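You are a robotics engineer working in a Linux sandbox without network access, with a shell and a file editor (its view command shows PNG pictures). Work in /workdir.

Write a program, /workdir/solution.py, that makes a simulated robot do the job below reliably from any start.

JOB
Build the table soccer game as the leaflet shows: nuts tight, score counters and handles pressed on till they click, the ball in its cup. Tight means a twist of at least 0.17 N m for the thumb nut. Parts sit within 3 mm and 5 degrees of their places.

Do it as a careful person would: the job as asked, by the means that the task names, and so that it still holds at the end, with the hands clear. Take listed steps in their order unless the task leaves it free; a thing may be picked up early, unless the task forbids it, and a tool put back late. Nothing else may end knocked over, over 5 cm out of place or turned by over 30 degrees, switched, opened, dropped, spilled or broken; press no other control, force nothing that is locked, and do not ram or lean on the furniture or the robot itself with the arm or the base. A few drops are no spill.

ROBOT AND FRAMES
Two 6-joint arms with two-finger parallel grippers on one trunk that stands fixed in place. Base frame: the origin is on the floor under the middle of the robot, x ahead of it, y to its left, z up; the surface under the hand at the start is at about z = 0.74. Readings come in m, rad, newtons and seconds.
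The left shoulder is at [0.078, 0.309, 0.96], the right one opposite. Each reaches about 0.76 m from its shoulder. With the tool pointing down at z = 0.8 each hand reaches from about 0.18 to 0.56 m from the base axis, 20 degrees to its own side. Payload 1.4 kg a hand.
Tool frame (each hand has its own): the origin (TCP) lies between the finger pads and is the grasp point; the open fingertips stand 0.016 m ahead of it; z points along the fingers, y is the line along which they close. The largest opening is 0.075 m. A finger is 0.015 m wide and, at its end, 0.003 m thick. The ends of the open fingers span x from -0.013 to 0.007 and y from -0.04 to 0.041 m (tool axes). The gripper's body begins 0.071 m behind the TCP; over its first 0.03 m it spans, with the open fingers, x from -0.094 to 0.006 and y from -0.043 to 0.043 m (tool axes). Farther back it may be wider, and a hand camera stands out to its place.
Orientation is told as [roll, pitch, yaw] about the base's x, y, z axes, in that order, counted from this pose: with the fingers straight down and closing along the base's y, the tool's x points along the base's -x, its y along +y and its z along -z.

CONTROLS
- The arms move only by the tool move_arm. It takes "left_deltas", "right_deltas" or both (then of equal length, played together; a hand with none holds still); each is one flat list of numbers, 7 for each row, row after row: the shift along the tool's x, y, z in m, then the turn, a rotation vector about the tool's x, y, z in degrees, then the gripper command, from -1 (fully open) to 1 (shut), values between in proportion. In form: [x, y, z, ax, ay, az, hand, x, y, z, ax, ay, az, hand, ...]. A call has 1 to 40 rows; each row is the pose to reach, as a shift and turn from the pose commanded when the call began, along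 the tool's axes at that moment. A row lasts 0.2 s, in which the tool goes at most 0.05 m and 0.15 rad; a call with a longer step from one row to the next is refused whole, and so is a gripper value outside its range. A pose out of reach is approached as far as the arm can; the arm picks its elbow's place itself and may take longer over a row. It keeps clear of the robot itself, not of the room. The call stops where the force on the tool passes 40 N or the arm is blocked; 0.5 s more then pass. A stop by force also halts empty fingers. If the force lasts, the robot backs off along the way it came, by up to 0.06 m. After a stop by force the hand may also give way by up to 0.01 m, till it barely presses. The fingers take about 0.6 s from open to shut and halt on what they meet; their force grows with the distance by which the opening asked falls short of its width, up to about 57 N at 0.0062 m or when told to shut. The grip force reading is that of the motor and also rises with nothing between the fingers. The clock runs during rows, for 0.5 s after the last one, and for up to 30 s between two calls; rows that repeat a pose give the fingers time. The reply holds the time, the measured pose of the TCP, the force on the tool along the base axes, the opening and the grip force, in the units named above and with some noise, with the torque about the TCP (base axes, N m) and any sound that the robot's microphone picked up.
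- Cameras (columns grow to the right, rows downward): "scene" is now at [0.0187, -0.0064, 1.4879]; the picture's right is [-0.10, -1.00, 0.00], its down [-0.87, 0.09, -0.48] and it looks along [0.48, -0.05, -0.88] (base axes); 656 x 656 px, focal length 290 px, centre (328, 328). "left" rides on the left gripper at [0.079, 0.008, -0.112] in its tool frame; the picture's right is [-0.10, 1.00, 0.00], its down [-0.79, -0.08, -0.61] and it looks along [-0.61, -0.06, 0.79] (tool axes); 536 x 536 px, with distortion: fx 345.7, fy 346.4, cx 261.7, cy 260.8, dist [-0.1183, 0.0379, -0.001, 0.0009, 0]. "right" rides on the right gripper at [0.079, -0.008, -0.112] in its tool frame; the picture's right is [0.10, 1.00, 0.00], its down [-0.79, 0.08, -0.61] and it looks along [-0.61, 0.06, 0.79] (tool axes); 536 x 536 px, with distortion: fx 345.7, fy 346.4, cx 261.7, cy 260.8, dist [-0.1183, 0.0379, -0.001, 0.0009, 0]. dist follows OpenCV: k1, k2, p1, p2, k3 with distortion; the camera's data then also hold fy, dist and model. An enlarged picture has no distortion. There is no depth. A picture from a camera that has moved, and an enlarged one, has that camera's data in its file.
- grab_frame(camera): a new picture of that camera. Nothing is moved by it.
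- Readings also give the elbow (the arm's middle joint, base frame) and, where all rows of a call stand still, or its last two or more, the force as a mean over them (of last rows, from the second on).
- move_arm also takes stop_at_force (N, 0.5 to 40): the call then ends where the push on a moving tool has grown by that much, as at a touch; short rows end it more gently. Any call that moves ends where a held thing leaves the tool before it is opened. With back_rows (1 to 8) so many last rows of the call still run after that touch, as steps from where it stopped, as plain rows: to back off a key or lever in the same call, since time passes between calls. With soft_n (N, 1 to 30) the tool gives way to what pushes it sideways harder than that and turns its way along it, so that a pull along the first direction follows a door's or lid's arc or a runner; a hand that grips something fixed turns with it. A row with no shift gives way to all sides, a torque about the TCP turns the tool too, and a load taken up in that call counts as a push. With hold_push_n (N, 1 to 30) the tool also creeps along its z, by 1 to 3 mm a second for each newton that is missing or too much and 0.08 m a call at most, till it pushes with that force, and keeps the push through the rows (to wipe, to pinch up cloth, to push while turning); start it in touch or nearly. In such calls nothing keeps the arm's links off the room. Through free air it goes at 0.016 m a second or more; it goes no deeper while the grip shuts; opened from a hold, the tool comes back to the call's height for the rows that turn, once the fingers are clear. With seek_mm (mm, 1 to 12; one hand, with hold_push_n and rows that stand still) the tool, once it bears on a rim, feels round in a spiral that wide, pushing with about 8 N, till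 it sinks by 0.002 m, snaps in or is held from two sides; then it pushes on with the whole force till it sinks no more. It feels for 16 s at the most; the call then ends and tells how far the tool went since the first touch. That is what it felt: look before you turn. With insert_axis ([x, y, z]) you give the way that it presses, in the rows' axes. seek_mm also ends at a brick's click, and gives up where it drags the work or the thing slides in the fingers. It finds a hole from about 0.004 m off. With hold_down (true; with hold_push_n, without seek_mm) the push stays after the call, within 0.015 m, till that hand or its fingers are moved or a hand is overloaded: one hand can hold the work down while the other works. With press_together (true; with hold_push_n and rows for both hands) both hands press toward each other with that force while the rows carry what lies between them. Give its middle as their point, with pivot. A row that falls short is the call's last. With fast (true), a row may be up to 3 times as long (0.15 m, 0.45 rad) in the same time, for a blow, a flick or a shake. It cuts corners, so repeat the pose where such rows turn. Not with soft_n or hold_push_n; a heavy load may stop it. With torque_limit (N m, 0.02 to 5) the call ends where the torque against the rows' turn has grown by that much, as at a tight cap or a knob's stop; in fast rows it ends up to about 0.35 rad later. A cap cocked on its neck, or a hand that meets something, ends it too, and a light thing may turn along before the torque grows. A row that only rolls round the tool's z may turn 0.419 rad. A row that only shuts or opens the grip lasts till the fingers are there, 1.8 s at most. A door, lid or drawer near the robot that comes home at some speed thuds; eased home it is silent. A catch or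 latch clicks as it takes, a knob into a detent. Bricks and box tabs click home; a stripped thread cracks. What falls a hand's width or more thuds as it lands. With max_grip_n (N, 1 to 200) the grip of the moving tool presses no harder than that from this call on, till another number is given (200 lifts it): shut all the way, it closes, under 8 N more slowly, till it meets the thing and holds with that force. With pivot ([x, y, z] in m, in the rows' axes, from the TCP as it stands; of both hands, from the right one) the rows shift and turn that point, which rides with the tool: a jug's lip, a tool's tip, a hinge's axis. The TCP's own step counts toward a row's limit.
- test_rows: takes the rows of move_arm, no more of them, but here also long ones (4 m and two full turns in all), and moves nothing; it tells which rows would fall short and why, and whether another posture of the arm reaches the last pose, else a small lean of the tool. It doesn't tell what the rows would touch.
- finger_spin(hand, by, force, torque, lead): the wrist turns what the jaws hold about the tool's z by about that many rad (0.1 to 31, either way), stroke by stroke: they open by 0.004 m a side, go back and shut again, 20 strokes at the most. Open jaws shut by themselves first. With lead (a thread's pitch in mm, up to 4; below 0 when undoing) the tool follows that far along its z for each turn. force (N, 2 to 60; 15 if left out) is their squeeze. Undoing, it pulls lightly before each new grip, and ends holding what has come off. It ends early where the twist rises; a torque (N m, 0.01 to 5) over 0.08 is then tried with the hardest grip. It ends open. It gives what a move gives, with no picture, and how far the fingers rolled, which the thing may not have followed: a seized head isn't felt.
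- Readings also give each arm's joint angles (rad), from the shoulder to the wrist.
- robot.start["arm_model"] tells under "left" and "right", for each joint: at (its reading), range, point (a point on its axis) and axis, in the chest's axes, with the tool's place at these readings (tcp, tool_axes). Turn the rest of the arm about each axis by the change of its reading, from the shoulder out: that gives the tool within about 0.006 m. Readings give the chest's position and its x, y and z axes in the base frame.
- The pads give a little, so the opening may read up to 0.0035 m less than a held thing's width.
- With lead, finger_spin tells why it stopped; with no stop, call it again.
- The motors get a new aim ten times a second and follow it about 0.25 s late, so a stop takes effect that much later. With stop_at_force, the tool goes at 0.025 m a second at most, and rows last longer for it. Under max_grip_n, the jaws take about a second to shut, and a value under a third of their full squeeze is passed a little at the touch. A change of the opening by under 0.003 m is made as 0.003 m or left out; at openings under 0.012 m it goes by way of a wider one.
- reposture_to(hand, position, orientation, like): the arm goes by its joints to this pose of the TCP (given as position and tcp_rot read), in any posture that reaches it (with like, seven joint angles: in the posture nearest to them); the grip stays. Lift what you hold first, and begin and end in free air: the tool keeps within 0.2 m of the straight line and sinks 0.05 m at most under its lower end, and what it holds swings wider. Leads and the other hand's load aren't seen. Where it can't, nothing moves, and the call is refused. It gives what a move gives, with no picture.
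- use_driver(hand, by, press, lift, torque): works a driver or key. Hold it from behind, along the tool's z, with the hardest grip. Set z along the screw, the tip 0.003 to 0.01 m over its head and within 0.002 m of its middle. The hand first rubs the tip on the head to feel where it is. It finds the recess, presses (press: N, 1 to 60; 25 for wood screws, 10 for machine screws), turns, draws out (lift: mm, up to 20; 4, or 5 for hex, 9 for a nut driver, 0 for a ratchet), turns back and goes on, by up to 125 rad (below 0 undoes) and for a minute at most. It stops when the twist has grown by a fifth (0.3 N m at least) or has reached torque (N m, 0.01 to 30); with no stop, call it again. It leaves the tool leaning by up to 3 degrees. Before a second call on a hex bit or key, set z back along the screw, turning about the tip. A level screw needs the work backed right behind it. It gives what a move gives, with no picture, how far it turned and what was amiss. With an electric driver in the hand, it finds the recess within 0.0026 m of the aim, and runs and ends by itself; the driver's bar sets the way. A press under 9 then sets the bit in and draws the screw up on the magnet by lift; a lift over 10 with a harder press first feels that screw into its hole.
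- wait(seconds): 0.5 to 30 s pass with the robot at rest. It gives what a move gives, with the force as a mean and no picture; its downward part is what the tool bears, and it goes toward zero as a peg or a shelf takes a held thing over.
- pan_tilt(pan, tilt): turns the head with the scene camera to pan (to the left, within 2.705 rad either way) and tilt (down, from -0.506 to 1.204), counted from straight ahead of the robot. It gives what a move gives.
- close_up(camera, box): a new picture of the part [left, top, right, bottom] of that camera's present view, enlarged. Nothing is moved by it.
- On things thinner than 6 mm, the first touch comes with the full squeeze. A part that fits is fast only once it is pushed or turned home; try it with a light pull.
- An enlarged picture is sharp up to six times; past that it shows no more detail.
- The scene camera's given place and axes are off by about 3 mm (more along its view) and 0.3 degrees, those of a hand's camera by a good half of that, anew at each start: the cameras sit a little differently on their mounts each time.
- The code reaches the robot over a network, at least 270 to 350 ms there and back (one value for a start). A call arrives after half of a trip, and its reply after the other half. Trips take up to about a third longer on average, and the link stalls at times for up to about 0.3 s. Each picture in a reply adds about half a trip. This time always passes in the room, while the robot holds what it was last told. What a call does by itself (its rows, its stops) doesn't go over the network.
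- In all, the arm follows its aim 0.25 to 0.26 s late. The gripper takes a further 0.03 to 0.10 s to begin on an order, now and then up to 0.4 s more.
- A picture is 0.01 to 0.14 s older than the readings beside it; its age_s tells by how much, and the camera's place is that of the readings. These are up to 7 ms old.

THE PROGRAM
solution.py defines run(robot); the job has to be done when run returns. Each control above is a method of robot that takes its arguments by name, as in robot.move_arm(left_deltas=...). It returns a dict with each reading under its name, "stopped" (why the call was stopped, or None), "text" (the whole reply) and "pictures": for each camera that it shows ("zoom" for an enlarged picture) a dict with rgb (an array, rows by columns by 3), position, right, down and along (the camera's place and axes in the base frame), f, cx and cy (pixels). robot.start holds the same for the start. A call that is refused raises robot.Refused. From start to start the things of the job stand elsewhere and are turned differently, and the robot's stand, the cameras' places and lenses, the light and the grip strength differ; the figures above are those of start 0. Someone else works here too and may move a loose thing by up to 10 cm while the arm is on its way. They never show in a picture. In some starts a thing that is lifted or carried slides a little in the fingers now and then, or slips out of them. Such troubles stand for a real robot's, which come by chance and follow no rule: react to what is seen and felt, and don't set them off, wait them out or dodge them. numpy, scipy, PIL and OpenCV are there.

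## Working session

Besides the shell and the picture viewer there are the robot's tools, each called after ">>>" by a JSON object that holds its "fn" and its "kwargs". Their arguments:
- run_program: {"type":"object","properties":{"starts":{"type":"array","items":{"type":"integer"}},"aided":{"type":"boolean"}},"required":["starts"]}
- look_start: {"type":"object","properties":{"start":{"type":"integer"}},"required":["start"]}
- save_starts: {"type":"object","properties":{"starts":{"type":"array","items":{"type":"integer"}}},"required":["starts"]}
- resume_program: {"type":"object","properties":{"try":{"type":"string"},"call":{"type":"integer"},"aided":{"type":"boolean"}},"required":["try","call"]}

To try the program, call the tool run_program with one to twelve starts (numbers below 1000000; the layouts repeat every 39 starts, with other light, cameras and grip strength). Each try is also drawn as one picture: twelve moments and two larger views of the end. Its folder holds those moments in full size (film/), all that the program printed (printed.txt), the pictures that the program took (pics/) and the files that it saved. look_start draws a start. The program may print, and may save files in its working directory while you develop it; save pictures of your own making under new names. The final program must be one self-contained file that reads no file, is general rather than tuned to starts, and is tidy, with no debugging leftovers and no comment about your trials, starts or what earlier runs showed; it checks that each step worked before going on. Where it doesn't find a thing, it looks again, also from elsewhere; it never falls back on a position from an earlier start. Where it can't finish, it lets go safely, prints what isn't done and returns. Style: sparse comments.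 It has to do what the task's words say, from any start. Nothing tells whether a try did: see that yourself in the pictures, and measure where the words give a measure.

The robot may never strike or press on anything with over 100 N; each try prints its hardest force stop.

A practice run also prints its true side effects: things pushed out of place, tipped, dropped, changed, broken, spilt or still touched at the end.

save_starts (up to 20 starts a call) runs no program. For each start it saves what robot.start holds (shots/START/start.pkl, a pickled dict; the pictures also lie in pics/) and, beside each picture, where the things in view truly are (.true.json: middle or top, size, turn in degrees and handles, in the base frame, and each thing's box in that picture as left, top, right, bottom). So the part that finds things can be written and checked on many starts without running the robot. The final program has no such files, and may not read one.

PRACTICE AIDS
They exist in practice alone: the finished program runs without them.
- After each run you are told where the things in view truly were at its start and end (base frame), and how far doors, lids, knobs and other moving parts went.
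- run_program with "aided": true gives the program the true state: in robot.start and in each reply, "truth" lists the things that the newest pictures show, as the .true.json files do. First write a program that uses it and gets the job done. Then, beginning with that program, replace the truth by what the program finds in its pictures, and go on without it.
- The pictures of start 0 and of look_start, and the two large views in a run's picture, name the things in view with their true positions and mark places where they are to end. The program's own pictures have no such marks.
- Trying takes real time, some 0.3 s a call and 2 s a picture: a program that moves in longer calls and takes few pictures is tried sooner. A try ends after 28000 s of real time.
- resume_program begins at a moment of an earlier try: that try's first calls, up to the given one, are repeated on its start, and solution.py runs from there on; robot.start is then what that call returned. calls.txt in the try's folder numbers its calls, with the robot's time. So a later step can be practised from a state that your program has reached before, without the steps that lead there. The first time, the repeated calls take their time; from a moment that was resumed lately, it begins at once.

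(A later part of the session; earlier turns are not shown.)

```bash
cd /workdir && wc -l src/* dev/*.py
```

```text
    70 src/a_base.py
    48 src/a_kin.py
    87 src/b_solid.py
    76 src/c_parts.py
    65 src/c_tints.py
   124 src/c_types.py
   203 src/d_fit.py
   274 src/e_arm.py
    80 src/f_calib.py
    77 src/g_find.py
   265 src/h_scene.py
   195 src/i_plan.py
   302 src/j_hands.py
   344 src/k_job.py
     2 dev/_cfg.py
    32 dev/ba.py
    57 dev/ba2.py
     6 dev/build.py
    14 dev/cal1.py
    24 dev/cal2.py
    47 dev/casefit.py
    53 dev/casefit2.py
    46 dev/ck.py
    18 dev/det.py
    18 dev/e1.py
    40 dev/e2.py
    32 dev/e3.py
    48 dev/e4.py
    64 dev/env.py
    14 dev/fric.py
     9 dev/fv.py
     4 dev/go.py
    37 dev/kin0.py
    39 dev/kinfit.py
    30 dev/kinfit0.py
    13 dev/lay.py
    13 dev/mont.py
    20 dev/mosaic.py
    13 dev/p_goal.py
    24 dev/p_rod.py
    17 dev/p_small.py
    28 dev/pfit.py
    20 dev/plot.py
     7 dev/pm.py
    43 dev/rec.py
    17 dev/recal.py
     6 dev/rp.py
    13 dev/sights.py
     8 dev/sub.py
    35 dev/t.py
    10 dev/t2.py
    10 dev/tq.py
     7 dev/vm.py
    19 dev/vt.py
    42 dev/x0.py
    31 dev/x1.py
    18 dev/x2.py
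     9 dev/x3.py
    18 dev/x4.py
    21 dev/x5.py
    19 dev/x6.py
    12 dev/x7.py
    17 dev/x8.py
  3354 total
```

```bash
cd /workdir && cat src/k_job.py
```

```text
# ---------------------------------------------------------------- the job

class Seat:
    """A part's place in the case, and how far (mm and degrees) the part may be off it.

    The part slides in along the way by the depth, and counts as entered from the catch on. The hand leans
    no more than the lean there, and may let go higher by one of the rises.
    """

    def __init__(self, name, kind, place, yaw, depth, catch, leeway, way=-Z, lean=35, rises=(0,)):
        self.name, self.kind, self.way, self.lean = name, kind, way, lean
        self.depth, self.catch, self.play, self.leeway = depth * MM, catch * MM, 1.5 * MM, np.array(leeway, float)
        self.local = frame(np.array(place) * MM + Z * FEET * MM, turn(Z * rad(yaw)))
        self.ends = np.array([shifted(self.local, Z * rise * MM) @ S for rise in rises for S in kind.twins])
        self.costs = np.repeat(rises, len(kind.twins)) / 3
        self.thing, self.done = None, False


def slot(kind, x, yaw):
    return Seat(kind.name, kind, (x, 0, 50), yaw, 7, 4.5, (2.5, 15, 2.5, 2, 60, 2))


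def handle_seat(rod):
    """The handle's place with the rod pushed to its stop."""
    x, outward = rod.local[0, 3] / MM, round(rod.local[1, 1])
    seat = Seat(f"handle of the {rod.name}", HANDLE, (x, 146 * outward, 50), 90 - 90 * outward, 20.5, 4, (3, 6, 3, 5, 60, 5), -Y * outward, 10)
    seat.rod = rod
    return seat


def between(A, B, t):
    return frame(A[:3, 3] + t * (B[:3, 3] - A[:3, 3]), A[:3, :3] @ turn(t * rotvec(A[:3, :3].T @ B[:3, :3])))


def near_end_first(T):
    return T @ frame(R=HALF["z"]) if T[0, 0] < 0 else T


def for_fitting(T):
    """How badly the case stands for the right arm to reach both its ends, and the left arm its slots."""
    T = near_end_first(T)
    P = put(T, [(-0.154, 0, 0), (-0.132, -0.089, 0), (0.154, 0, 0), (0.132, 0.089, 0), (0.132, -0.089, 0)])
    reach = norm(P[:, :2] - BASE["right"][:2], axis=1)
    left = norm((put(T, (-0.034, 0.028, 0)) - BASE["left"])[:2])
    return np.exp([(reach.max() - 0.495) / 0.01, (0.19 - reach.min()) / 0.012, (0.243 - P[0, 0]) / 0.005,
                   (left - 0.56) / 0.02]).sum() + 2 * yaw_of(T) ** 2


def for_pressing(T):
    """How badly the case stands for an arm to push hard at either side."""
    T = near_end_first(T)
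    return ((T[0, 3] - 0.375) / 0.02) ** 2 + ((T[1, 3] + 0.05) / 0.05) ** 2 + (yaw_of(T) / rad(4) + 0.5) ** 2


def for_the_ball(T):
    cup = put(T, (*np.array(CUP) * MM, 0))
    return ((cup[0] - (0.28 if T[0, 0] > 0 else 0.45)) / 0.02) ** 2


class Job(Hands):
    def __init__(self, robot):
        super().__init__(robot)
        self.purpose = self.stand = None
        self.lay_out()

    def lay_out(self):
        self.goals = [Seat("goal", GOAL, (x, 0, 30), yaw, 44, 3.5, (3, 2.5, 2.5, 4, 4, 4)) for x, yaw in ((-154.3, 180), (154.3, 0))]
        self.rods = [slot(RODS[2], -100, 0), slot(RODS[3], 34, 0), slot(RODS[0], -34, 180), slot(RODS[1], 100, 180)]
        self.rails = [Seat("side rail", RAIL, (0, y, 60), 0, 24, 4, (2.5, 2.5, 2.5, 5, 1, 1)) for y in (89, -89)]
        self.nuts = [Seat("thumb nut", NUT, (x, y, 78), 0, 6, 3.5, (2.5, 2.5, 4, 8, 8, 360)) for x in (-132, 132) for y in (89, -89)]
        self.counters = [Seat(kind.name, kind, (x, 0, 55.5), 0, 7, 3.5, (2.5, 2.5, 2.5, 3, 5, 3), lean=16) for kind, x in zip(COUNTERS, (-144, 144))]
        self.handles = [handle_seat(rod) for rod in self.rods]
        self.cup = [Seat("ball", BALL, (*CUP, 43.5), 0, 0, -1.5, (3, 3, 4, 360, 360, 360), lean=50, rises=range(0, 17, 4))]

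    def seats(self):
        return self.goals + self.rods + self.rails + self.nuts + self.counters + self.handles + self.cup

    def loose_parts(self, kind=None):
        seated = [seat.thing for seat in self.seats()]
        return [t for t in self.things if t not in seated and t.kind in (*LOOSE, *RODS) and kind in (None, t.kind)]

    def build(self):
        self.survey()
        checkpoint(self, True)
        for seat in self.seats():
            self.complete(seat)

    def complete(self, seat):
        for attempt in range(6):
            try:
                if attempt:
                    self.regroup()
                self.bring_case({HANDLE: for_pressing, BALL: for_the_ball}.get(seat.kind, for_fitting))
                if seat.thing is None:
                    self.mount(seat)
                if seat.kind is NUT:
                    self.screw(seat)
                if seat.kind is HANDLE:
                    self.clamp(seat)
                    self.centre(seat)
                seat.done = True
                log("DONE", seat.name)
                checkpoint(self)
                return
            except Trouble as trouble:
                log("TROUBLE", trouble)
                print(f"{seat.name}: {trouble}")
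        raise Trouble(f"the {seat.name} could not be fitted")

    # ------------------------------------------------------------ moving the case

    def barred(self, T):
        """The cells that must be free for the case, with all that is on it, to be dragged to a pose and used there."""
        parts = [self.case] + [seat.thing for seat in self.seats() if seat.thing]
        parts = [(part.body, inv(self.case.pose) @ part.pose) for part in parts]
        swept = footprint([(body, between(self.case.pose, T, t) @ local) for body, local in parts for t in np.linspace(0, 1, 9)])
        return (distance_from(swept) < 0.01) | (distance_from(footprint([(CASE.body, T)])) < 0.02)

    def in_the_way(self, barred):
        return [t for t in [*self.loose_parts(), self.rack] if t.base is None and barred[cells(put(t.pose, t.body.p))].any()]

    def choose_stand(self, purpose):
        """Where the case should stand for a purpose: on the table, and with little to clear away."""
        start, offers, inland = self.case.pose, [], distance_from(self.table)
        for x, y, yaw in itertools.product(np.arange(0.31, 0.48, 0.005), np.arange(-0.3, 0.05, 0.01), rad(range(-60, 61, 3))):
            T = flat(x, y, yaw + np.pi * (start[0, 0] < 0))
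            overhang = inland[cells(put(T, box(-130, 130, -75, 75, 0, 0)[0] * MM))].max()
            way = norm((T - start)[:2, 3]) + 0.3 * abs(wrap(yaw_of(T) - yaw_of(start)))
            offers.append((purpose(T) + (overhang / 0.01) ** 2 + 2 * way, T))
        best = np.inf, start
        for cost, T in sorted(offers, key=lambda offer: offer[0])[:600]:
            if cost < best[0]:
                cost += sum({RING: 30, RACK: 100, RAIL: 1.5}.get(t.kind, 0.7) for t in self.in_the_way(self.barred(T)))
                best = min(best, (cost, T), key=lambda offer: offer[0])
        log("stand", best[0], best[1][:2, 3] * 1000, np.degrees(yaw_of(best[1])))
        return best[1]

    def bring_case(self, purpose):
        case = self.case
        if purpose is not self.purpose:
            self.purpose, self.stand = purpose, self.choose_stand(purpose)
        for _ in range(5):
            off = gap(self.stand, case.pose)
            if purpose(case.pose) < purpose(self.stand) + 1.5 and norm(off[:2]) < 0.03 or norm(off[:2]) + 0.15 * abs(off[5]) < 0.006:
                return
            self.clear(self.barred(self.stand))
            hop = route(self.arms, self.room(case), case, (self.stand[None], [0]), lean=25)
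            if hop is None:
                raise Trouble("the case cannot be gripped")
            if self.take(case, hop):
                start, off = case.pose, gap(case.pose, self.stand)
                steps = int(norm(off[:2]) / 0.015 + abs(off[5]) / 0.06) + 1
                poses = [shifted(between(start, self.stand, min(t / steps, 1)), Z * MM) @ inv(case.local) for t in range(1, steps + 3)]
                self.haul(hop.arm, poses, 3 * unit((poses[0] - hop.arm.pose)[:3, 3]))
                case.move(CASE.settled(case.pose))
                self.let_go(hop.arm, hop.openings[1])
            self.find_case()
            log("case off", mmd(gap(self.stand, case.pose)), purpose(case.pose), purpose(self.stand))

    def clear(self, barred):
        for _ in range(30):
            in_way = [thing for thing in self.in_the_way(barred) if thing.kind not in (RING, RACK)]
            if not in_way:
                return
            for thing in in_way:
                placed, _, costs = free_spots(thing.kind, self.taken(thing) | barred)
                hop = route(self.arms, self.room(thing), thing, (placed, costs + 4 * REACH[cells(placed[:, :3, 3])]))
                if hop:
                    if self.take(thing, hop):
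                        self.lay(thing, hop.pose, hop.openings[1])
                    break
            else:
                if not any(self.fetch(thing) for thing in in_way):
                    break
        raise Trouble("the way for the case could not be cleared")

    # ------------------------------------------------------------ putting parts in their places

    def stopovers(self, thing):
        """Where a thing may be set down on its way: a rod in the empty slots, the rest on the table."""
        if thing.kind not in RODS:
            return [], free_spots(thing.kind, self.taken(thing))
        used = [t.local[0, 3] / MM for t in self.things if t.kind in RODS and t.base is self.case and t is not thing]
        slots = [slot(thing.kind, x, yaw) for x in SLOTS for yaw in (0, 180) if all(abs(x - u) > 10 for u in used)]
        poses = self.case.pose @ np.array([seat.local for seat in slots])
        return slots, (poses, poses, np.ones(len(slots)))

    def mount(self, seat):
        """Brings a part of the right kind to its seat, in as many carries as it takes."""
        for _ in range(16):
            parts, offers = self.loose_parts(seat.kind) or [self.hunt(seat.kind, self.case.pose[:3, 3])], []
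            for thing in parts:
                slots, stops = self.stopovers(thing)
                hop = route(self.arms, self.room(thing), thing, (CASE.settled(self.case.pose) @ seat.ends, seat.costs), stops, seat.lean)
                if hop:
                    offers.append((hop, thing, slots))
            if not offers:
                if not any(self.fetch(thing) for thing in parts if thing.base is None):
                    raise Trouble("it cannot be brought to its place")
                continue
            hop, thing, slots = min(offers, key=lambda offer: offer[0].cost)
            if not thing.faced:
                self.face(thing)
            elif not self.take(thing, hop):
                continue
            elif hop.stop < 0:
                if self.insert(thing, seat, hop):
                    seat.thing = thing
                    return
            elif slots:
                self.insert(thing, slots[hop.stop], hop)
            else:
                self.lay(thing, hop.pose, hop.openings[1])
        raise Trouble("it does not stay in its place")

    def insert(self, thing, seat, hop):
        """Puts the thing in the hand into a seat and lets go. True if it then shows there."""
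        arm, way = hop.arm, self.case.pose[:3, :3] @ seat.way
        local = min(seat.ends, key=lambda local: norm(gap(self.case.pose @ local, hop.pose)))
        before = shifted(self.case.pose @ local @ inv(thing.local), -way * (seat.depth + 0.012 + 0.025 * (seat.kind is HANDLE)))
        self.travel(arm, arm.lifted(before, 0))
        home = self.enter(thing, seat, local) and (seat.kind is BALL or self.slide(thing, self.case.pose @ local, way))
        if home and seat.kind in COUNTERS:
            home = self.press({arm: way}, min(arm.strength(arm.pose, way), 36))
        if not home:
            arm.glide(arm.lifted(before, 0), 0.3)
            raise Trouble("it did not go in")
        thing.move(thing.pose, self.case)
        self.let_go(arm, hop.openings[1])
        return self.seated(thing, seat, self.sight(arm, thing)) or seat.kind in COUNTERS

    def seated(self, thing, seat, views):
        """Measures a part that should lie in a seat, and tells whether it does."""
        local = min((seat.local @ S for S in seat.kind.twins), key=lambda local: norm(gap(self.case.pose @ local, thing.pose)))
        spread = np.minimum(seat.leeway, 12) * 0.6
        found, *wider = (self.measure(thing, views[::-1], loose(k * spread[:3], k * spread[3:]), self.case.pose @ local) for k in (1, 3))
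        found = max(found, *wider, key=lambda fit: fit.score + 0.06 * (fit is found))
        thing.move(found.pose, self.case)
        off = gap(local, thing.local)
        log("seated", seat.name, mmd(off), round(found.score, 2))
        return found.score > 0.45 and np.all(np.abs(np.r_[off[:3] / MM, np.degrees(off[3:])]) < seat.leeway)

    def inspect(self, seat):
        """Looks at a seat from above."""
        middle = put(self.case.pose, seat.local[:3, 3])
        arm = min(self.arms, key=lambda arm: norm(BASE[arm.side] - middle) + 0.3 * norm(arm.pose[:3, 3] - middle))
        arm.opening = OPEN
        self.travel(arm, arm.viewpoints(middle, 0.27)[0])
        return self.seated(seat.thing, seat, self.sight(arm, seat.thing))

    # ------------------------------------------------------------ nuts and handles

    def screw(self, seat):
        """Turns a nut down stroke by stroke, till the wrist lags by the twist that it meets."""
        nut, home = seat.thing, shifted(seat.local, -Z * 0.006)
        arm, poses = stroke(self.arms, self.room(nut), put(self.case.pose, home[:3, 3]))
        if arm is None:
            raise Trouble("it cannot be turned")
        log("stroke", arm.side, len(poses) * 6, tilt_of(poses[0]).round())
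        height, squeeze, lags = (nut.local - home)[2, 3], 25, [0.8]
        arm.opening = 0.042
        self.travel(arm, arm.lifted(frame(nut.pose[:3, 3]) @ poses[0], 0.025))
        for count in range(45):
            W = frame(put(self.case.pose, home[:3, 3] + Z * np.clip(height, 0, 0.006))) @ poses
            path = [arm.reading_for(T) for T in W]
            if count:
                arm.follow(arm.paced([arm.q] + path[::-1], 2.4), fast=True)
            else:
                arm.glide(W[0], 0.25)
            miss = gap(W[0], arm.pose)
            arm.shut(max_grip_n=squeeze)
            width, lag = arm.width, 0
            if 0.02 < width < 0.028:
                aims = arm.bear(arm.paced(path, 1.6), -2 * Z)
                if arm.send(aims + aims[-1:] * 2, fast=True):
                    lag = np.degrees(arm.q - arm.aim)[5]
            arm.relax()
            arm.grip(0.042)
            if not arm.exact:
                raise Trouble("a stroke was cut short")
            found = self.measure(nut, self.sight(arm, nut)[::-1], loose([1, 1, 2], [1, 1, 0]), self.case.pose @ shifted(home, Z * height))
            nut.move(found.pose, self.case)
            height = (nut.local - home)[2, 3]
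            twist = rad(lag - min(np.median(lags), 1.2)) * STIFFNESS[5]
            log("  stroke", count, "miss", miss[:3] * 1000, "width %.1f lag %.2f twist %.2f squeeze %d height %.1f score %.2f" % (width * 1000, lag, twist, squeeze, height * 1000, found.score))
            if found.score < 0.4 and not lag:
                seat.thing = None
                raise Trouble("it came off")
            if twist > 0.24 and height < 0.0025:
                return
            if twist > 0.1 or count > 14:
                squeeze = min(squeeze + 8, 57)
            elif lag:
                lags.append(lag)
        raise Trouble("it does not get tight")

    def clamp(self, seat):
        """Squeezes a handle onto its rod between the shut fingers of both hands."""
        if seat.thing.fast:
            return
        rod, x, outward = seat.rod.thing, seat.local[0, 3], -seat.way[1]
        rod.move(self.case.pose @ shifted(seat.rod.local, seat.way * 0.012), self.case)
        faces = [((x, -0.098 * outward, 0.0645), -seat.way), (put(seat.thing.local, Y * 0.031), seat.way)]
        loads, limit, room = {}, 38, self.room()
        for point, way in faces:
            way = self.case.pose[:3, :3] @ way
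            arm = self.left if way[1] < 0 else self.right
            T, force = poke(arm, room, put(self.case.pose, point), way)
            if T is None:
                raise Trouble("it cannot be pressed")
            local, bias = inv(self.case.pose) @ T, np.zeros(3)
            arm.opening = 0
            self.travel(arm, shifted(T, -0.02 * way), alone=not loads)
            self.sight(arm, seat.thing)
            for _ in range(5):
                T = shifted(self.case.pose @ local, -0.003 * way)
                arm.peck(shifted(T, -bias), way)
                miss = (arm.pose - T)[:3, 3]
                bias += 0.8 * miss
                log("  poke", arm.side, round(force), miss * 1000)
                if norm(miss) < 0.002:
                    break
            loads[arm], limit = way, min(limit, force)
        seat.thing.fast = self.press(loads, limit)
        for arm, way in loads.items():
            arm.glide(shifted(arm.pose, -0.015 * way), 0.4, rest=0)
        if not seat.thing.fast:
            raise Trouble("it did not click")

    def centre(self, seat):
        """Draws a rod back to the middle by its handle, which also shows that the handle holds."""
        handle, rod = seat.thing, seat.rod.thing
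        for _ in range(5):
            handle.move(rod.pose @ frame(Y * 0.1575), rod)
            if abs(rod.local[1, 3]) < 0.002:
                return
            shift = -rod.local[1, 3] * self.case.pose[:3, 1]
            hop = route(self.arms, self.room(handle), handle, (shifted(handle.pose, shift)[None], [0]), lean=25)
            if hop and self.take(handle, hop):
                hop.arm.glide(shifted(hop.arm.pose, shift), 0.1, free=False)
                handle.move(handle.pose, self.case)
                self.let_go(hop.arm, hop.openings[1])
            self.inspect(seat.rod)
```

```bash
cd /workdir && cat src/j_hands.py
```

```text
# ---------------------------------------------------------------- handling things

def hollow(kind, view, T, end, others):
    """Whether the goal's side or the handle's end that faces the camera is the open one; None if it is hidden."""
    if kind is GOAL:
        P = np.array([(15 * end, y, z) for y in range(-16, 17, 2) for z in range(-18, -3)])
    else:
        P = lathe([(31 * end, r) for r in (1, 1.7, 2.4, 3, 5.5, 6.2, 7)], axis=1).reshape(-1, 3)
    P = put(T, P * MM)
    if view.shows(P, others).mean() < 0.9:
        return None
    rg, gb, light = ratios(view.sample(view.pixels(P)))
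    if kind is GOAL:
        return np.median(rg + gb) > 0.2 * np.percentile(light, 90) / np.percentile(light, 20)
    return np.percentile(light[:64], 20) < 0.68 * np.median(light[64:])


class Hands(Scene):
    """Finding, taking, carrying and setting down."""

    def taken(self, *but):
        return footprint(self.bodies(*but)) | ~self.table | (self.heights > 0)

    def measure(self, thing, views, spread, T=None):
        """Fits a thing's pose. Its apparent size, which blur and shadows falsify, counts for little."""
        T = thing.pose if T is None else T
        ray = T[:3, :3].T @ (T[:3, 3] - views[0].pose[:3, 3]) * 0.35 * MM / thing.kind.radius
        wide = spread + np.pad(np.outer(ray, ray), (0, 3))
        others = self.bodies(thing)
        found = fit(views, thing.body, T, wide, others, thing.kind.tint, 0.4)
        likeness = views[0].likeness(thing.kind, found.pose, others)
        edges, found.score = found.score, np.sqrt(found.score * min(likeness / 0.7, 1))
        found.pose = nudge(T, spread @ np.linalg.solve(wide, gap(T, found.pose)))
        log("  fit", thing.kind.name, mmd(gap(T, found.pose)), round(found.score, 2), '=', round(edges, 2), round(likeness, 2), round(found.count))
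        return found

    def check(self, thing, views):
        """Whether a thing at rest shows about where it should; its pose is then corrected."""
        racked = thing.kind in RODS and thing.base is not None
        for mm in (2.5, 8):
            spread = resting(thing.pose, mm, mm * (thing.kind.yaws > 1) * min(0.04 / thing.kind.radius, 1), 1.2)
            found = self.measure(thing, views, spread + racked * loose(0, [0, 2 * mm, 0]))
            if found.score > 0.58:
                roll = gap(thing.pose, found.pose)[4] * racked
                thing.move(nudge(found.pose, [0, 0, 0, 0, -roll, 0]), thing.base)
                return True
        return False

    def hunt(self, kind, around):
        """Searches ever farther from a point for a thing of this kind that is not yet known."""
        for radius in (0.05, 0.14, 0.3, 1.5):
            wanted = (norm(CELLS - around[:2], axis=2) < radius) & (distance_from(self.table) < 0.02) & (REACH < 0.8)
            views = []
            for arm in sorted(self.arms, key=lambda arm: norm(BASE[arm.side] - around)):
                for view in self.sweep(arm, wanted, 10, views, 0.25 if radius < 0.1 else 0.31):
                    views.append(view)
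                    added = self.collect(Chart(views[-3:], self.bodies()), {kind: 1})
                    if added:
                        return added[0]
        raise Trouble(f"a {kind.name} was not found")

    def recover(self, thing):
        if thing is not self.case and not thing.fast:
            self.things.remove(thing)
            self.hunt(thing.kind, thing.pose[:3, 3])

    def find_case(self):
        case, arm = self.case, self.right
        arm.opening, best = OPEN, Fit(case.pose)
        for distance in (0.3, 0.4, 0.45):
            self.travel(arm, arm.viewpoints(case.pose[:3, 3], distance)[0])
            view = self.look(arm)
            best = self.measure(case, [view], resting(case.pose, 8, 4))
            if best.score < 0.72:
                best = max(best, find_landmark(view, CASE), key=lambda found: found.score)
            if best.score > 0.55:
                return case.move(CASE.settled(best.pose))
        raise Trouble("the case was not found")

    def face(self, thing):
        """Looks from the side to learn which way round a goal or a handle lies."""
        axis, middle, room = int(thing.kind is HANDLE), thing.pose[:3, 3], self.room()
        yaws = np.degrees(np.arctan2(*thing.pose[1::-1, axis])) + np.array([0, -20, 20, -40, 40])
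        offers = [(arm, T) for distance in (0.22, 0.3) for arm in sorted(self.arms, key=lambda arm: norm(BASE[arm.side] - middle))
                  for T in arm.viewpoints(middle, distance, (45, 55), np.r_[yaws, yaws + 180])]
        offers = ((arm, T) for arm, T in offers if room.around(hand_at(75), T) > 0.015 and self.headroom(T, hand_at(75).corners) > -0.07)
        for arm, T in itertools.islice(offers, 0, 30, 5):
            arm.opening = OPEN
            self.travel(arm, T)
            view = self.look(arm, thing.box(0.015))
            if not self.check(thing, [view]):
                break
            end = np.sign(put(inv(thing.pose), view.pose[:3, 3])[axis])
            opened = hollow(thing.kind, view, thing.pose, end, self.bodies(thing))
            log("  face", thing.kind.name, end, opened)
            if opened is not None:
                thing.move(thing.pose @ frame(R=HALF["z"]) if opened == (end > 0) else thing.pose, thing.base)
                thing.faced = True
                return
        self.recover(thing)

    def take(self, thing, hop):
        """Grips a thing. False if it lay elsewhere than thought, so that the grip has to be chosen anew."""
        arm, planned = hop.arm, thing.pose
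        arm.opening = OPEN
        self.travel(arm, arm.lifted(planned @ hop.grasp, 0.06))
        if not self.check(thing, [self.look(arm, thing.box(0.02))]):
            self.recover(thing)
            return False
        if norm(thing.box() - put(planned, put(inv(thing.pose), thing.box())), axis=1).max() > 0.008:
            return False
        arm.opening = hop.openings[0]
        play, rise = (arm.opening - hop.width) / 2, put(thing.pose, thing.body.corners)[:, 2].max() + 0.003
        rise = max(rise - put(thing.pose @ hop.grasp, hand_at(75).corners)[:, 2].min(), 0.008)
        arm.glide(arm.lifted(thing.pose @ hop.grasp, rise + 0.009), 0.7, rest=0)
        bias = np.zeros(3)
        for _ in range(6):
            W = shifted(thing.pose @ hop.grasp, Z * rise)
            arm.peck(shifted(W, -bias), -Z)
            bias += 0.8 * (arm.pose - W)[:3, 3]
            self.check(thing, [self.look(arm, thing.box(0.01))])
            miss = gap(shifted(thing.pose @ hop.grasp, Z * rise), arm.pose)
            log("  hover", mmd(miss))
            if abs(miss[1]) < max(play - 0.002, 0.0008) and norm(miss[[0, 2]]) < 0.004:
                break
        W = thing.pose @ hop.grasp
        arm.peck(shifted(W, Z * rise - bias), -Z, rise)
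        log("  at grasp", mmd(gap(W, arm.pose)))
        if arm.pose[2, 3] - W[2, 3] < 0.004:
            arm.shut(max_grip_n=thing.kind.squeeze)
            log("  width", arm.width * 1000, hop.width * 1000, mmd(gap(W, arm.pose)))
            if hop.width - 0.005 < arm.width < hop.width + 0.0035:
                slid = gap(np.eye(4), inv(arm.pose) @ W) * [1, 0, 1, 0, 1, 0]
                thing.move(arm.pose @ nudge(np.eye(4), slid) @ inv(hop.grasp), arm)
                thing.gripped = thing.local
                return True
        self.let_go(arm, hop.openings[0])
        return False

    def let_go(self, arm, opening):
        arm.relax()
        arm.grip(opening)
        arm.glide(arm.lifted(arm.pose, 0.035), 0.4, rest=0)

    def feel(self, thing, views):
        """Measures how a thing sits in the hand."""
        arm = thing.base
        if arm.width < 0.002:
            raise Trouble(f"the {thing.kind.name} was dropped")
        pinch = inv(thing.gripped) @ frame(PAD)
        J = np.kron(np.eye(2), pinch[:3, :3])
        J[:3, 3:] = np.cross(np.eye(3), pinch[:3, 3]) @ pinch[:3, :3]
        near, far = (J @ loose([mm, 1, mm], [0.7, degrees, 1]) @ J.T for mm, degrees in ((1.5, 1.5), (5, 6)))
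        found = self.measure(thing, views, near, arm.pose @ thing.gripped)
        if found.score < 0.7:
            slipped = self.measure(thing, views, far)
            if slipped.score > found.score + 0.06:
                found, thing.gripped = slipped, inv(arm.pose) @ slipped.pose
        if found.score > 0.45:
            thing.move(found.pose, arm)

    def lay(self, thing, pose, opening):
        arm = thing.base
        self.travel(arm, arm.lifted(pose @ inv(thing.local), 0.02))
        self.feel(thing, [self.look(arm, thing.box(0.005))])
        arm.glide(shifted(pose @ inv(thing.local), -Z * 0.003), 0.25, free=False)
        log("  laid", mmd(gap(pose, thing.pose)))
        thing.move(thing.kind.settled(thing.pose))
        self.let_go(arm, opening)

    def put_down(self, thing):
        """Lays the thing in a hand on a free spot nearby."""
        arm, room = thing.base, self.room(thing)
        placed, _, costs = free_spots(thing.kind, self.taken(thing))
        W = placed @ inv(thing.local)
        costs = costs + tilt_of(W) / 20 + 3 * norm((W - arm.pose)[:, :3, 3], axis=1)
        for i in np.argsort(costs):
            if arm.slack(W[i]) > 0.05 and roomy(arm.side, W[i]) and underside(W[i], arm.hand) > 0:
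                opening = widest(room, W[i], arm.width)[0]
                if opening:
                    return self.lay(thing, placed[i], opening)
        raise Trouble(f"there is no room for the {thing.kind.name}")

    def regroup(self):
        """Frees the hands after a mishap, and looks for what may have moved."""
        for arm in self.arms:
            thing = self.load(arm)
            if thing is None:
                self.let_go(arm, arm.opening)
            elif arm.holding():
                self.put_down(thing)
            else:
                self.recover(thing)
        self.find_case()

    def haul(self, arm, poses, force):
        """Drags what the hand bears on; what the load holds back is added to the commands."""
        arm.ramp(arm.aim + arm.effort(arm.q, force))
        for T in poses:
            if not arm.ramp(arm.reading_for(T) + arm.aim - arm.q, 3):
                break
        arm.relax()

    def fetch(self, thing):
        """Drags a thing that no hand can grip where it lies."""
        fixed = footprint([(t.body, t.pose) for t in self.things if t.kind in (CASE, RACK, RING)]) | (distance_from(self.table) > 0.02)
        plan = tow(self.arms, self.room(thing), thing, fixed, self.taken(thing))
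        if plan is None:
            return False
        (arm, W, shift), planned = plan, thing.pose
        log("tow", thing.kind.name, arm.side, W[:3, 3] * 1000, tilt_of(W).round(), shift * 1000)
        arm.opening = 0
        self.travel(arm, arm.lifted(W, 0.03))
        self.check(thing, [self.look(arm, thing.box(0.02))])
        W = shifted(W, (thing.pose - planned)[:3, 3])
        arm.glide(shifted(W, -Z * MM), 0.2, free=False)
        aims = arm.bear(arm.line(W, shifted(W, shift), 0.2), 2 * unit(shift) - 5 * Z)
        arm.ramp(aims[0], 6)
        arm.send(aims + aims[-1:])
        log("  towed", mmd(gap(shifted(W, shift), arm.pose)))
        thing.move(shifted(thing.pose, (arm.pose - W)[:3, 3] * [1, 1, 0]))
        self.let_go(arm, 0)
        self.recover(thing)
        return True

    # ------------------------------------------------------------ fitting parts into the case

    def sight(self, arm, thing):
        """Measures the case, and a thing in the hand, in the same pictures."""
        views = [self.look(arm), self.look(arm, thing.box(0.02))]
        for mm in (1.5, 8):
            found = self.measure(self.case, views, loose(mm, [0.4, 0.4, mm / 3]))
            if found.score > 0.72:
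                self.case.move(found.pose)
                break
        if found.score < 0.4 and views[0].shows(put(self.case.pose, CASE.dots)).mean() > 0.25:
            raise Trouble("the case is not where it was")
        if thing.base is arm:
            self.feel(thing, views[::-1])
        return views

    def enter(self, thing, seat, local):
        """Lines the thing in the hand up with a seat, and pecks at it till it has found its way in."""
        def peck(aside, depth):
            W = shifted(self.case.pose @ local, aside) @ inv(thing.local)
            arm.peck(shifted(W, -bias), way, depth)
            miss = (arm.pose - W)[:3, 3]
            bias[:] += 0.7 * (miss - way * (miss @ way) * (depth > 0))
            self.sight(arm, thing)
            off = (thing.pose - self.case.pose @ local)[:3, 3]
            log("  peck", round(depth * 1000), "sunk", round((off @ way + seat.depth) * 1000, 1), "track", miss * 1000, "off", mmd(gap(self.case.pose @ local, thing.pose)))
            return off @ way + seat.depth, norm(np.cross(off, way))

        arm, bias, way = thing.base, np.zeros(3), self.case.pose[:3, :3] @ seat.way
        self.sight(arm, thing)
        for _ in range(3):
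            if peck(-way * (seat.depth + 0.003), 0)[1] < 0.002:
                break
        for attempt in range(12):
            aside = seat.play * np.clip(attempt / 2 - 1, 0, 1) * turn(way * 2.4 * attempt) @ self.case.pose[:3, 0]
            sunk, astray = peck(aside - way * seat.depth, seat.catch + 0.003)
            if sunk > seat.catch and astray < 0.0025:
                return True
        return False

    def slide(self, thing, T, way):
        """Slides the thing in the hand on to a pose, and shakes it where it sticks. False if it stays stuck."""
        arm = thing.base
        for attempt in range(4):
            aims = arm.leading(arm.line(arm.pose, T @ inv(thing.local), 0.12))
            push = arm.effort(arm.q, way * (attempt + 1) * (0.8 - 0.7 * way[2]))
            shake = [RUN_UP * 0.6 * attempt * np.array([1, 0, 0, 0, 1, 1]) * s for s in (1, 1, -1, -1, 1, 1, -1, -1, 0) if attempt]
            arm.send(aims + [aims[-1] + push + s for s in shake + [0, 0]])
            left = (T - thing.pose)[:3, 3] @ way
            log("  slide", round(left * 1000, 1))
            if left < 0.0012 + 0.0004 * attempt:
                return True
        return False

    def press(self, loads, limit):
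        """Pushes ever harder with each arm along its way, up to a limit. True once something clicks."""
        starts, first = {arm: arm.pose for arm in loads}, next(iter(loads))
        clicks = first.clicks
        for force in np.r_[1, 2, 4, np.arange(6, limit, 3), limit, limit]:
            moved = np.array([(arm.pose - starts[arm])[:3, 3] for arm in loads])
            ways = np.array(list(loads.values()))
            if first.clicks > clicks or norm(np.cross(moved, ways), axis=1).max() > 0.012 or norm(moved, axis=1).max() > 0.03:
                break
            closed = np.mean(np.sum(moved * ways, 1))
            postures = {arm: arm.reading_for(shifted(starts[arm], way * closed)) for arm, way in loads.items()}
            aims = {arm: q + arm.effort(q, loads[arm] * force) for arm, q in postures.items()}
            rows = 2 + int(max(np.abs(aim - arm.aim).max() for arm, aim in aims.items()) / 0.03)
            if not drive({arm: [*np.linspace(arm.aim, aim, rows + 1)[1:], aim] for arm, aim in aims.items()}):
                break
            log("  press", round(force, 1), [((arm.pose - starts[arm])[:3, 3] * 1000, arm.reply[arm.side + "_contact_force"]) for arm in loads])
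        else:
            if first.clicks == clicks and len(loads) == 1 and limit < 30:
                first.send([first.aim] * 15, hold_push_n=30)
                first.anchor()
        drive({arm: list(np.linspace(arm.aim, arm.q, 7)[1:]) for arm in loads})
        return first.clicks > clicks
```

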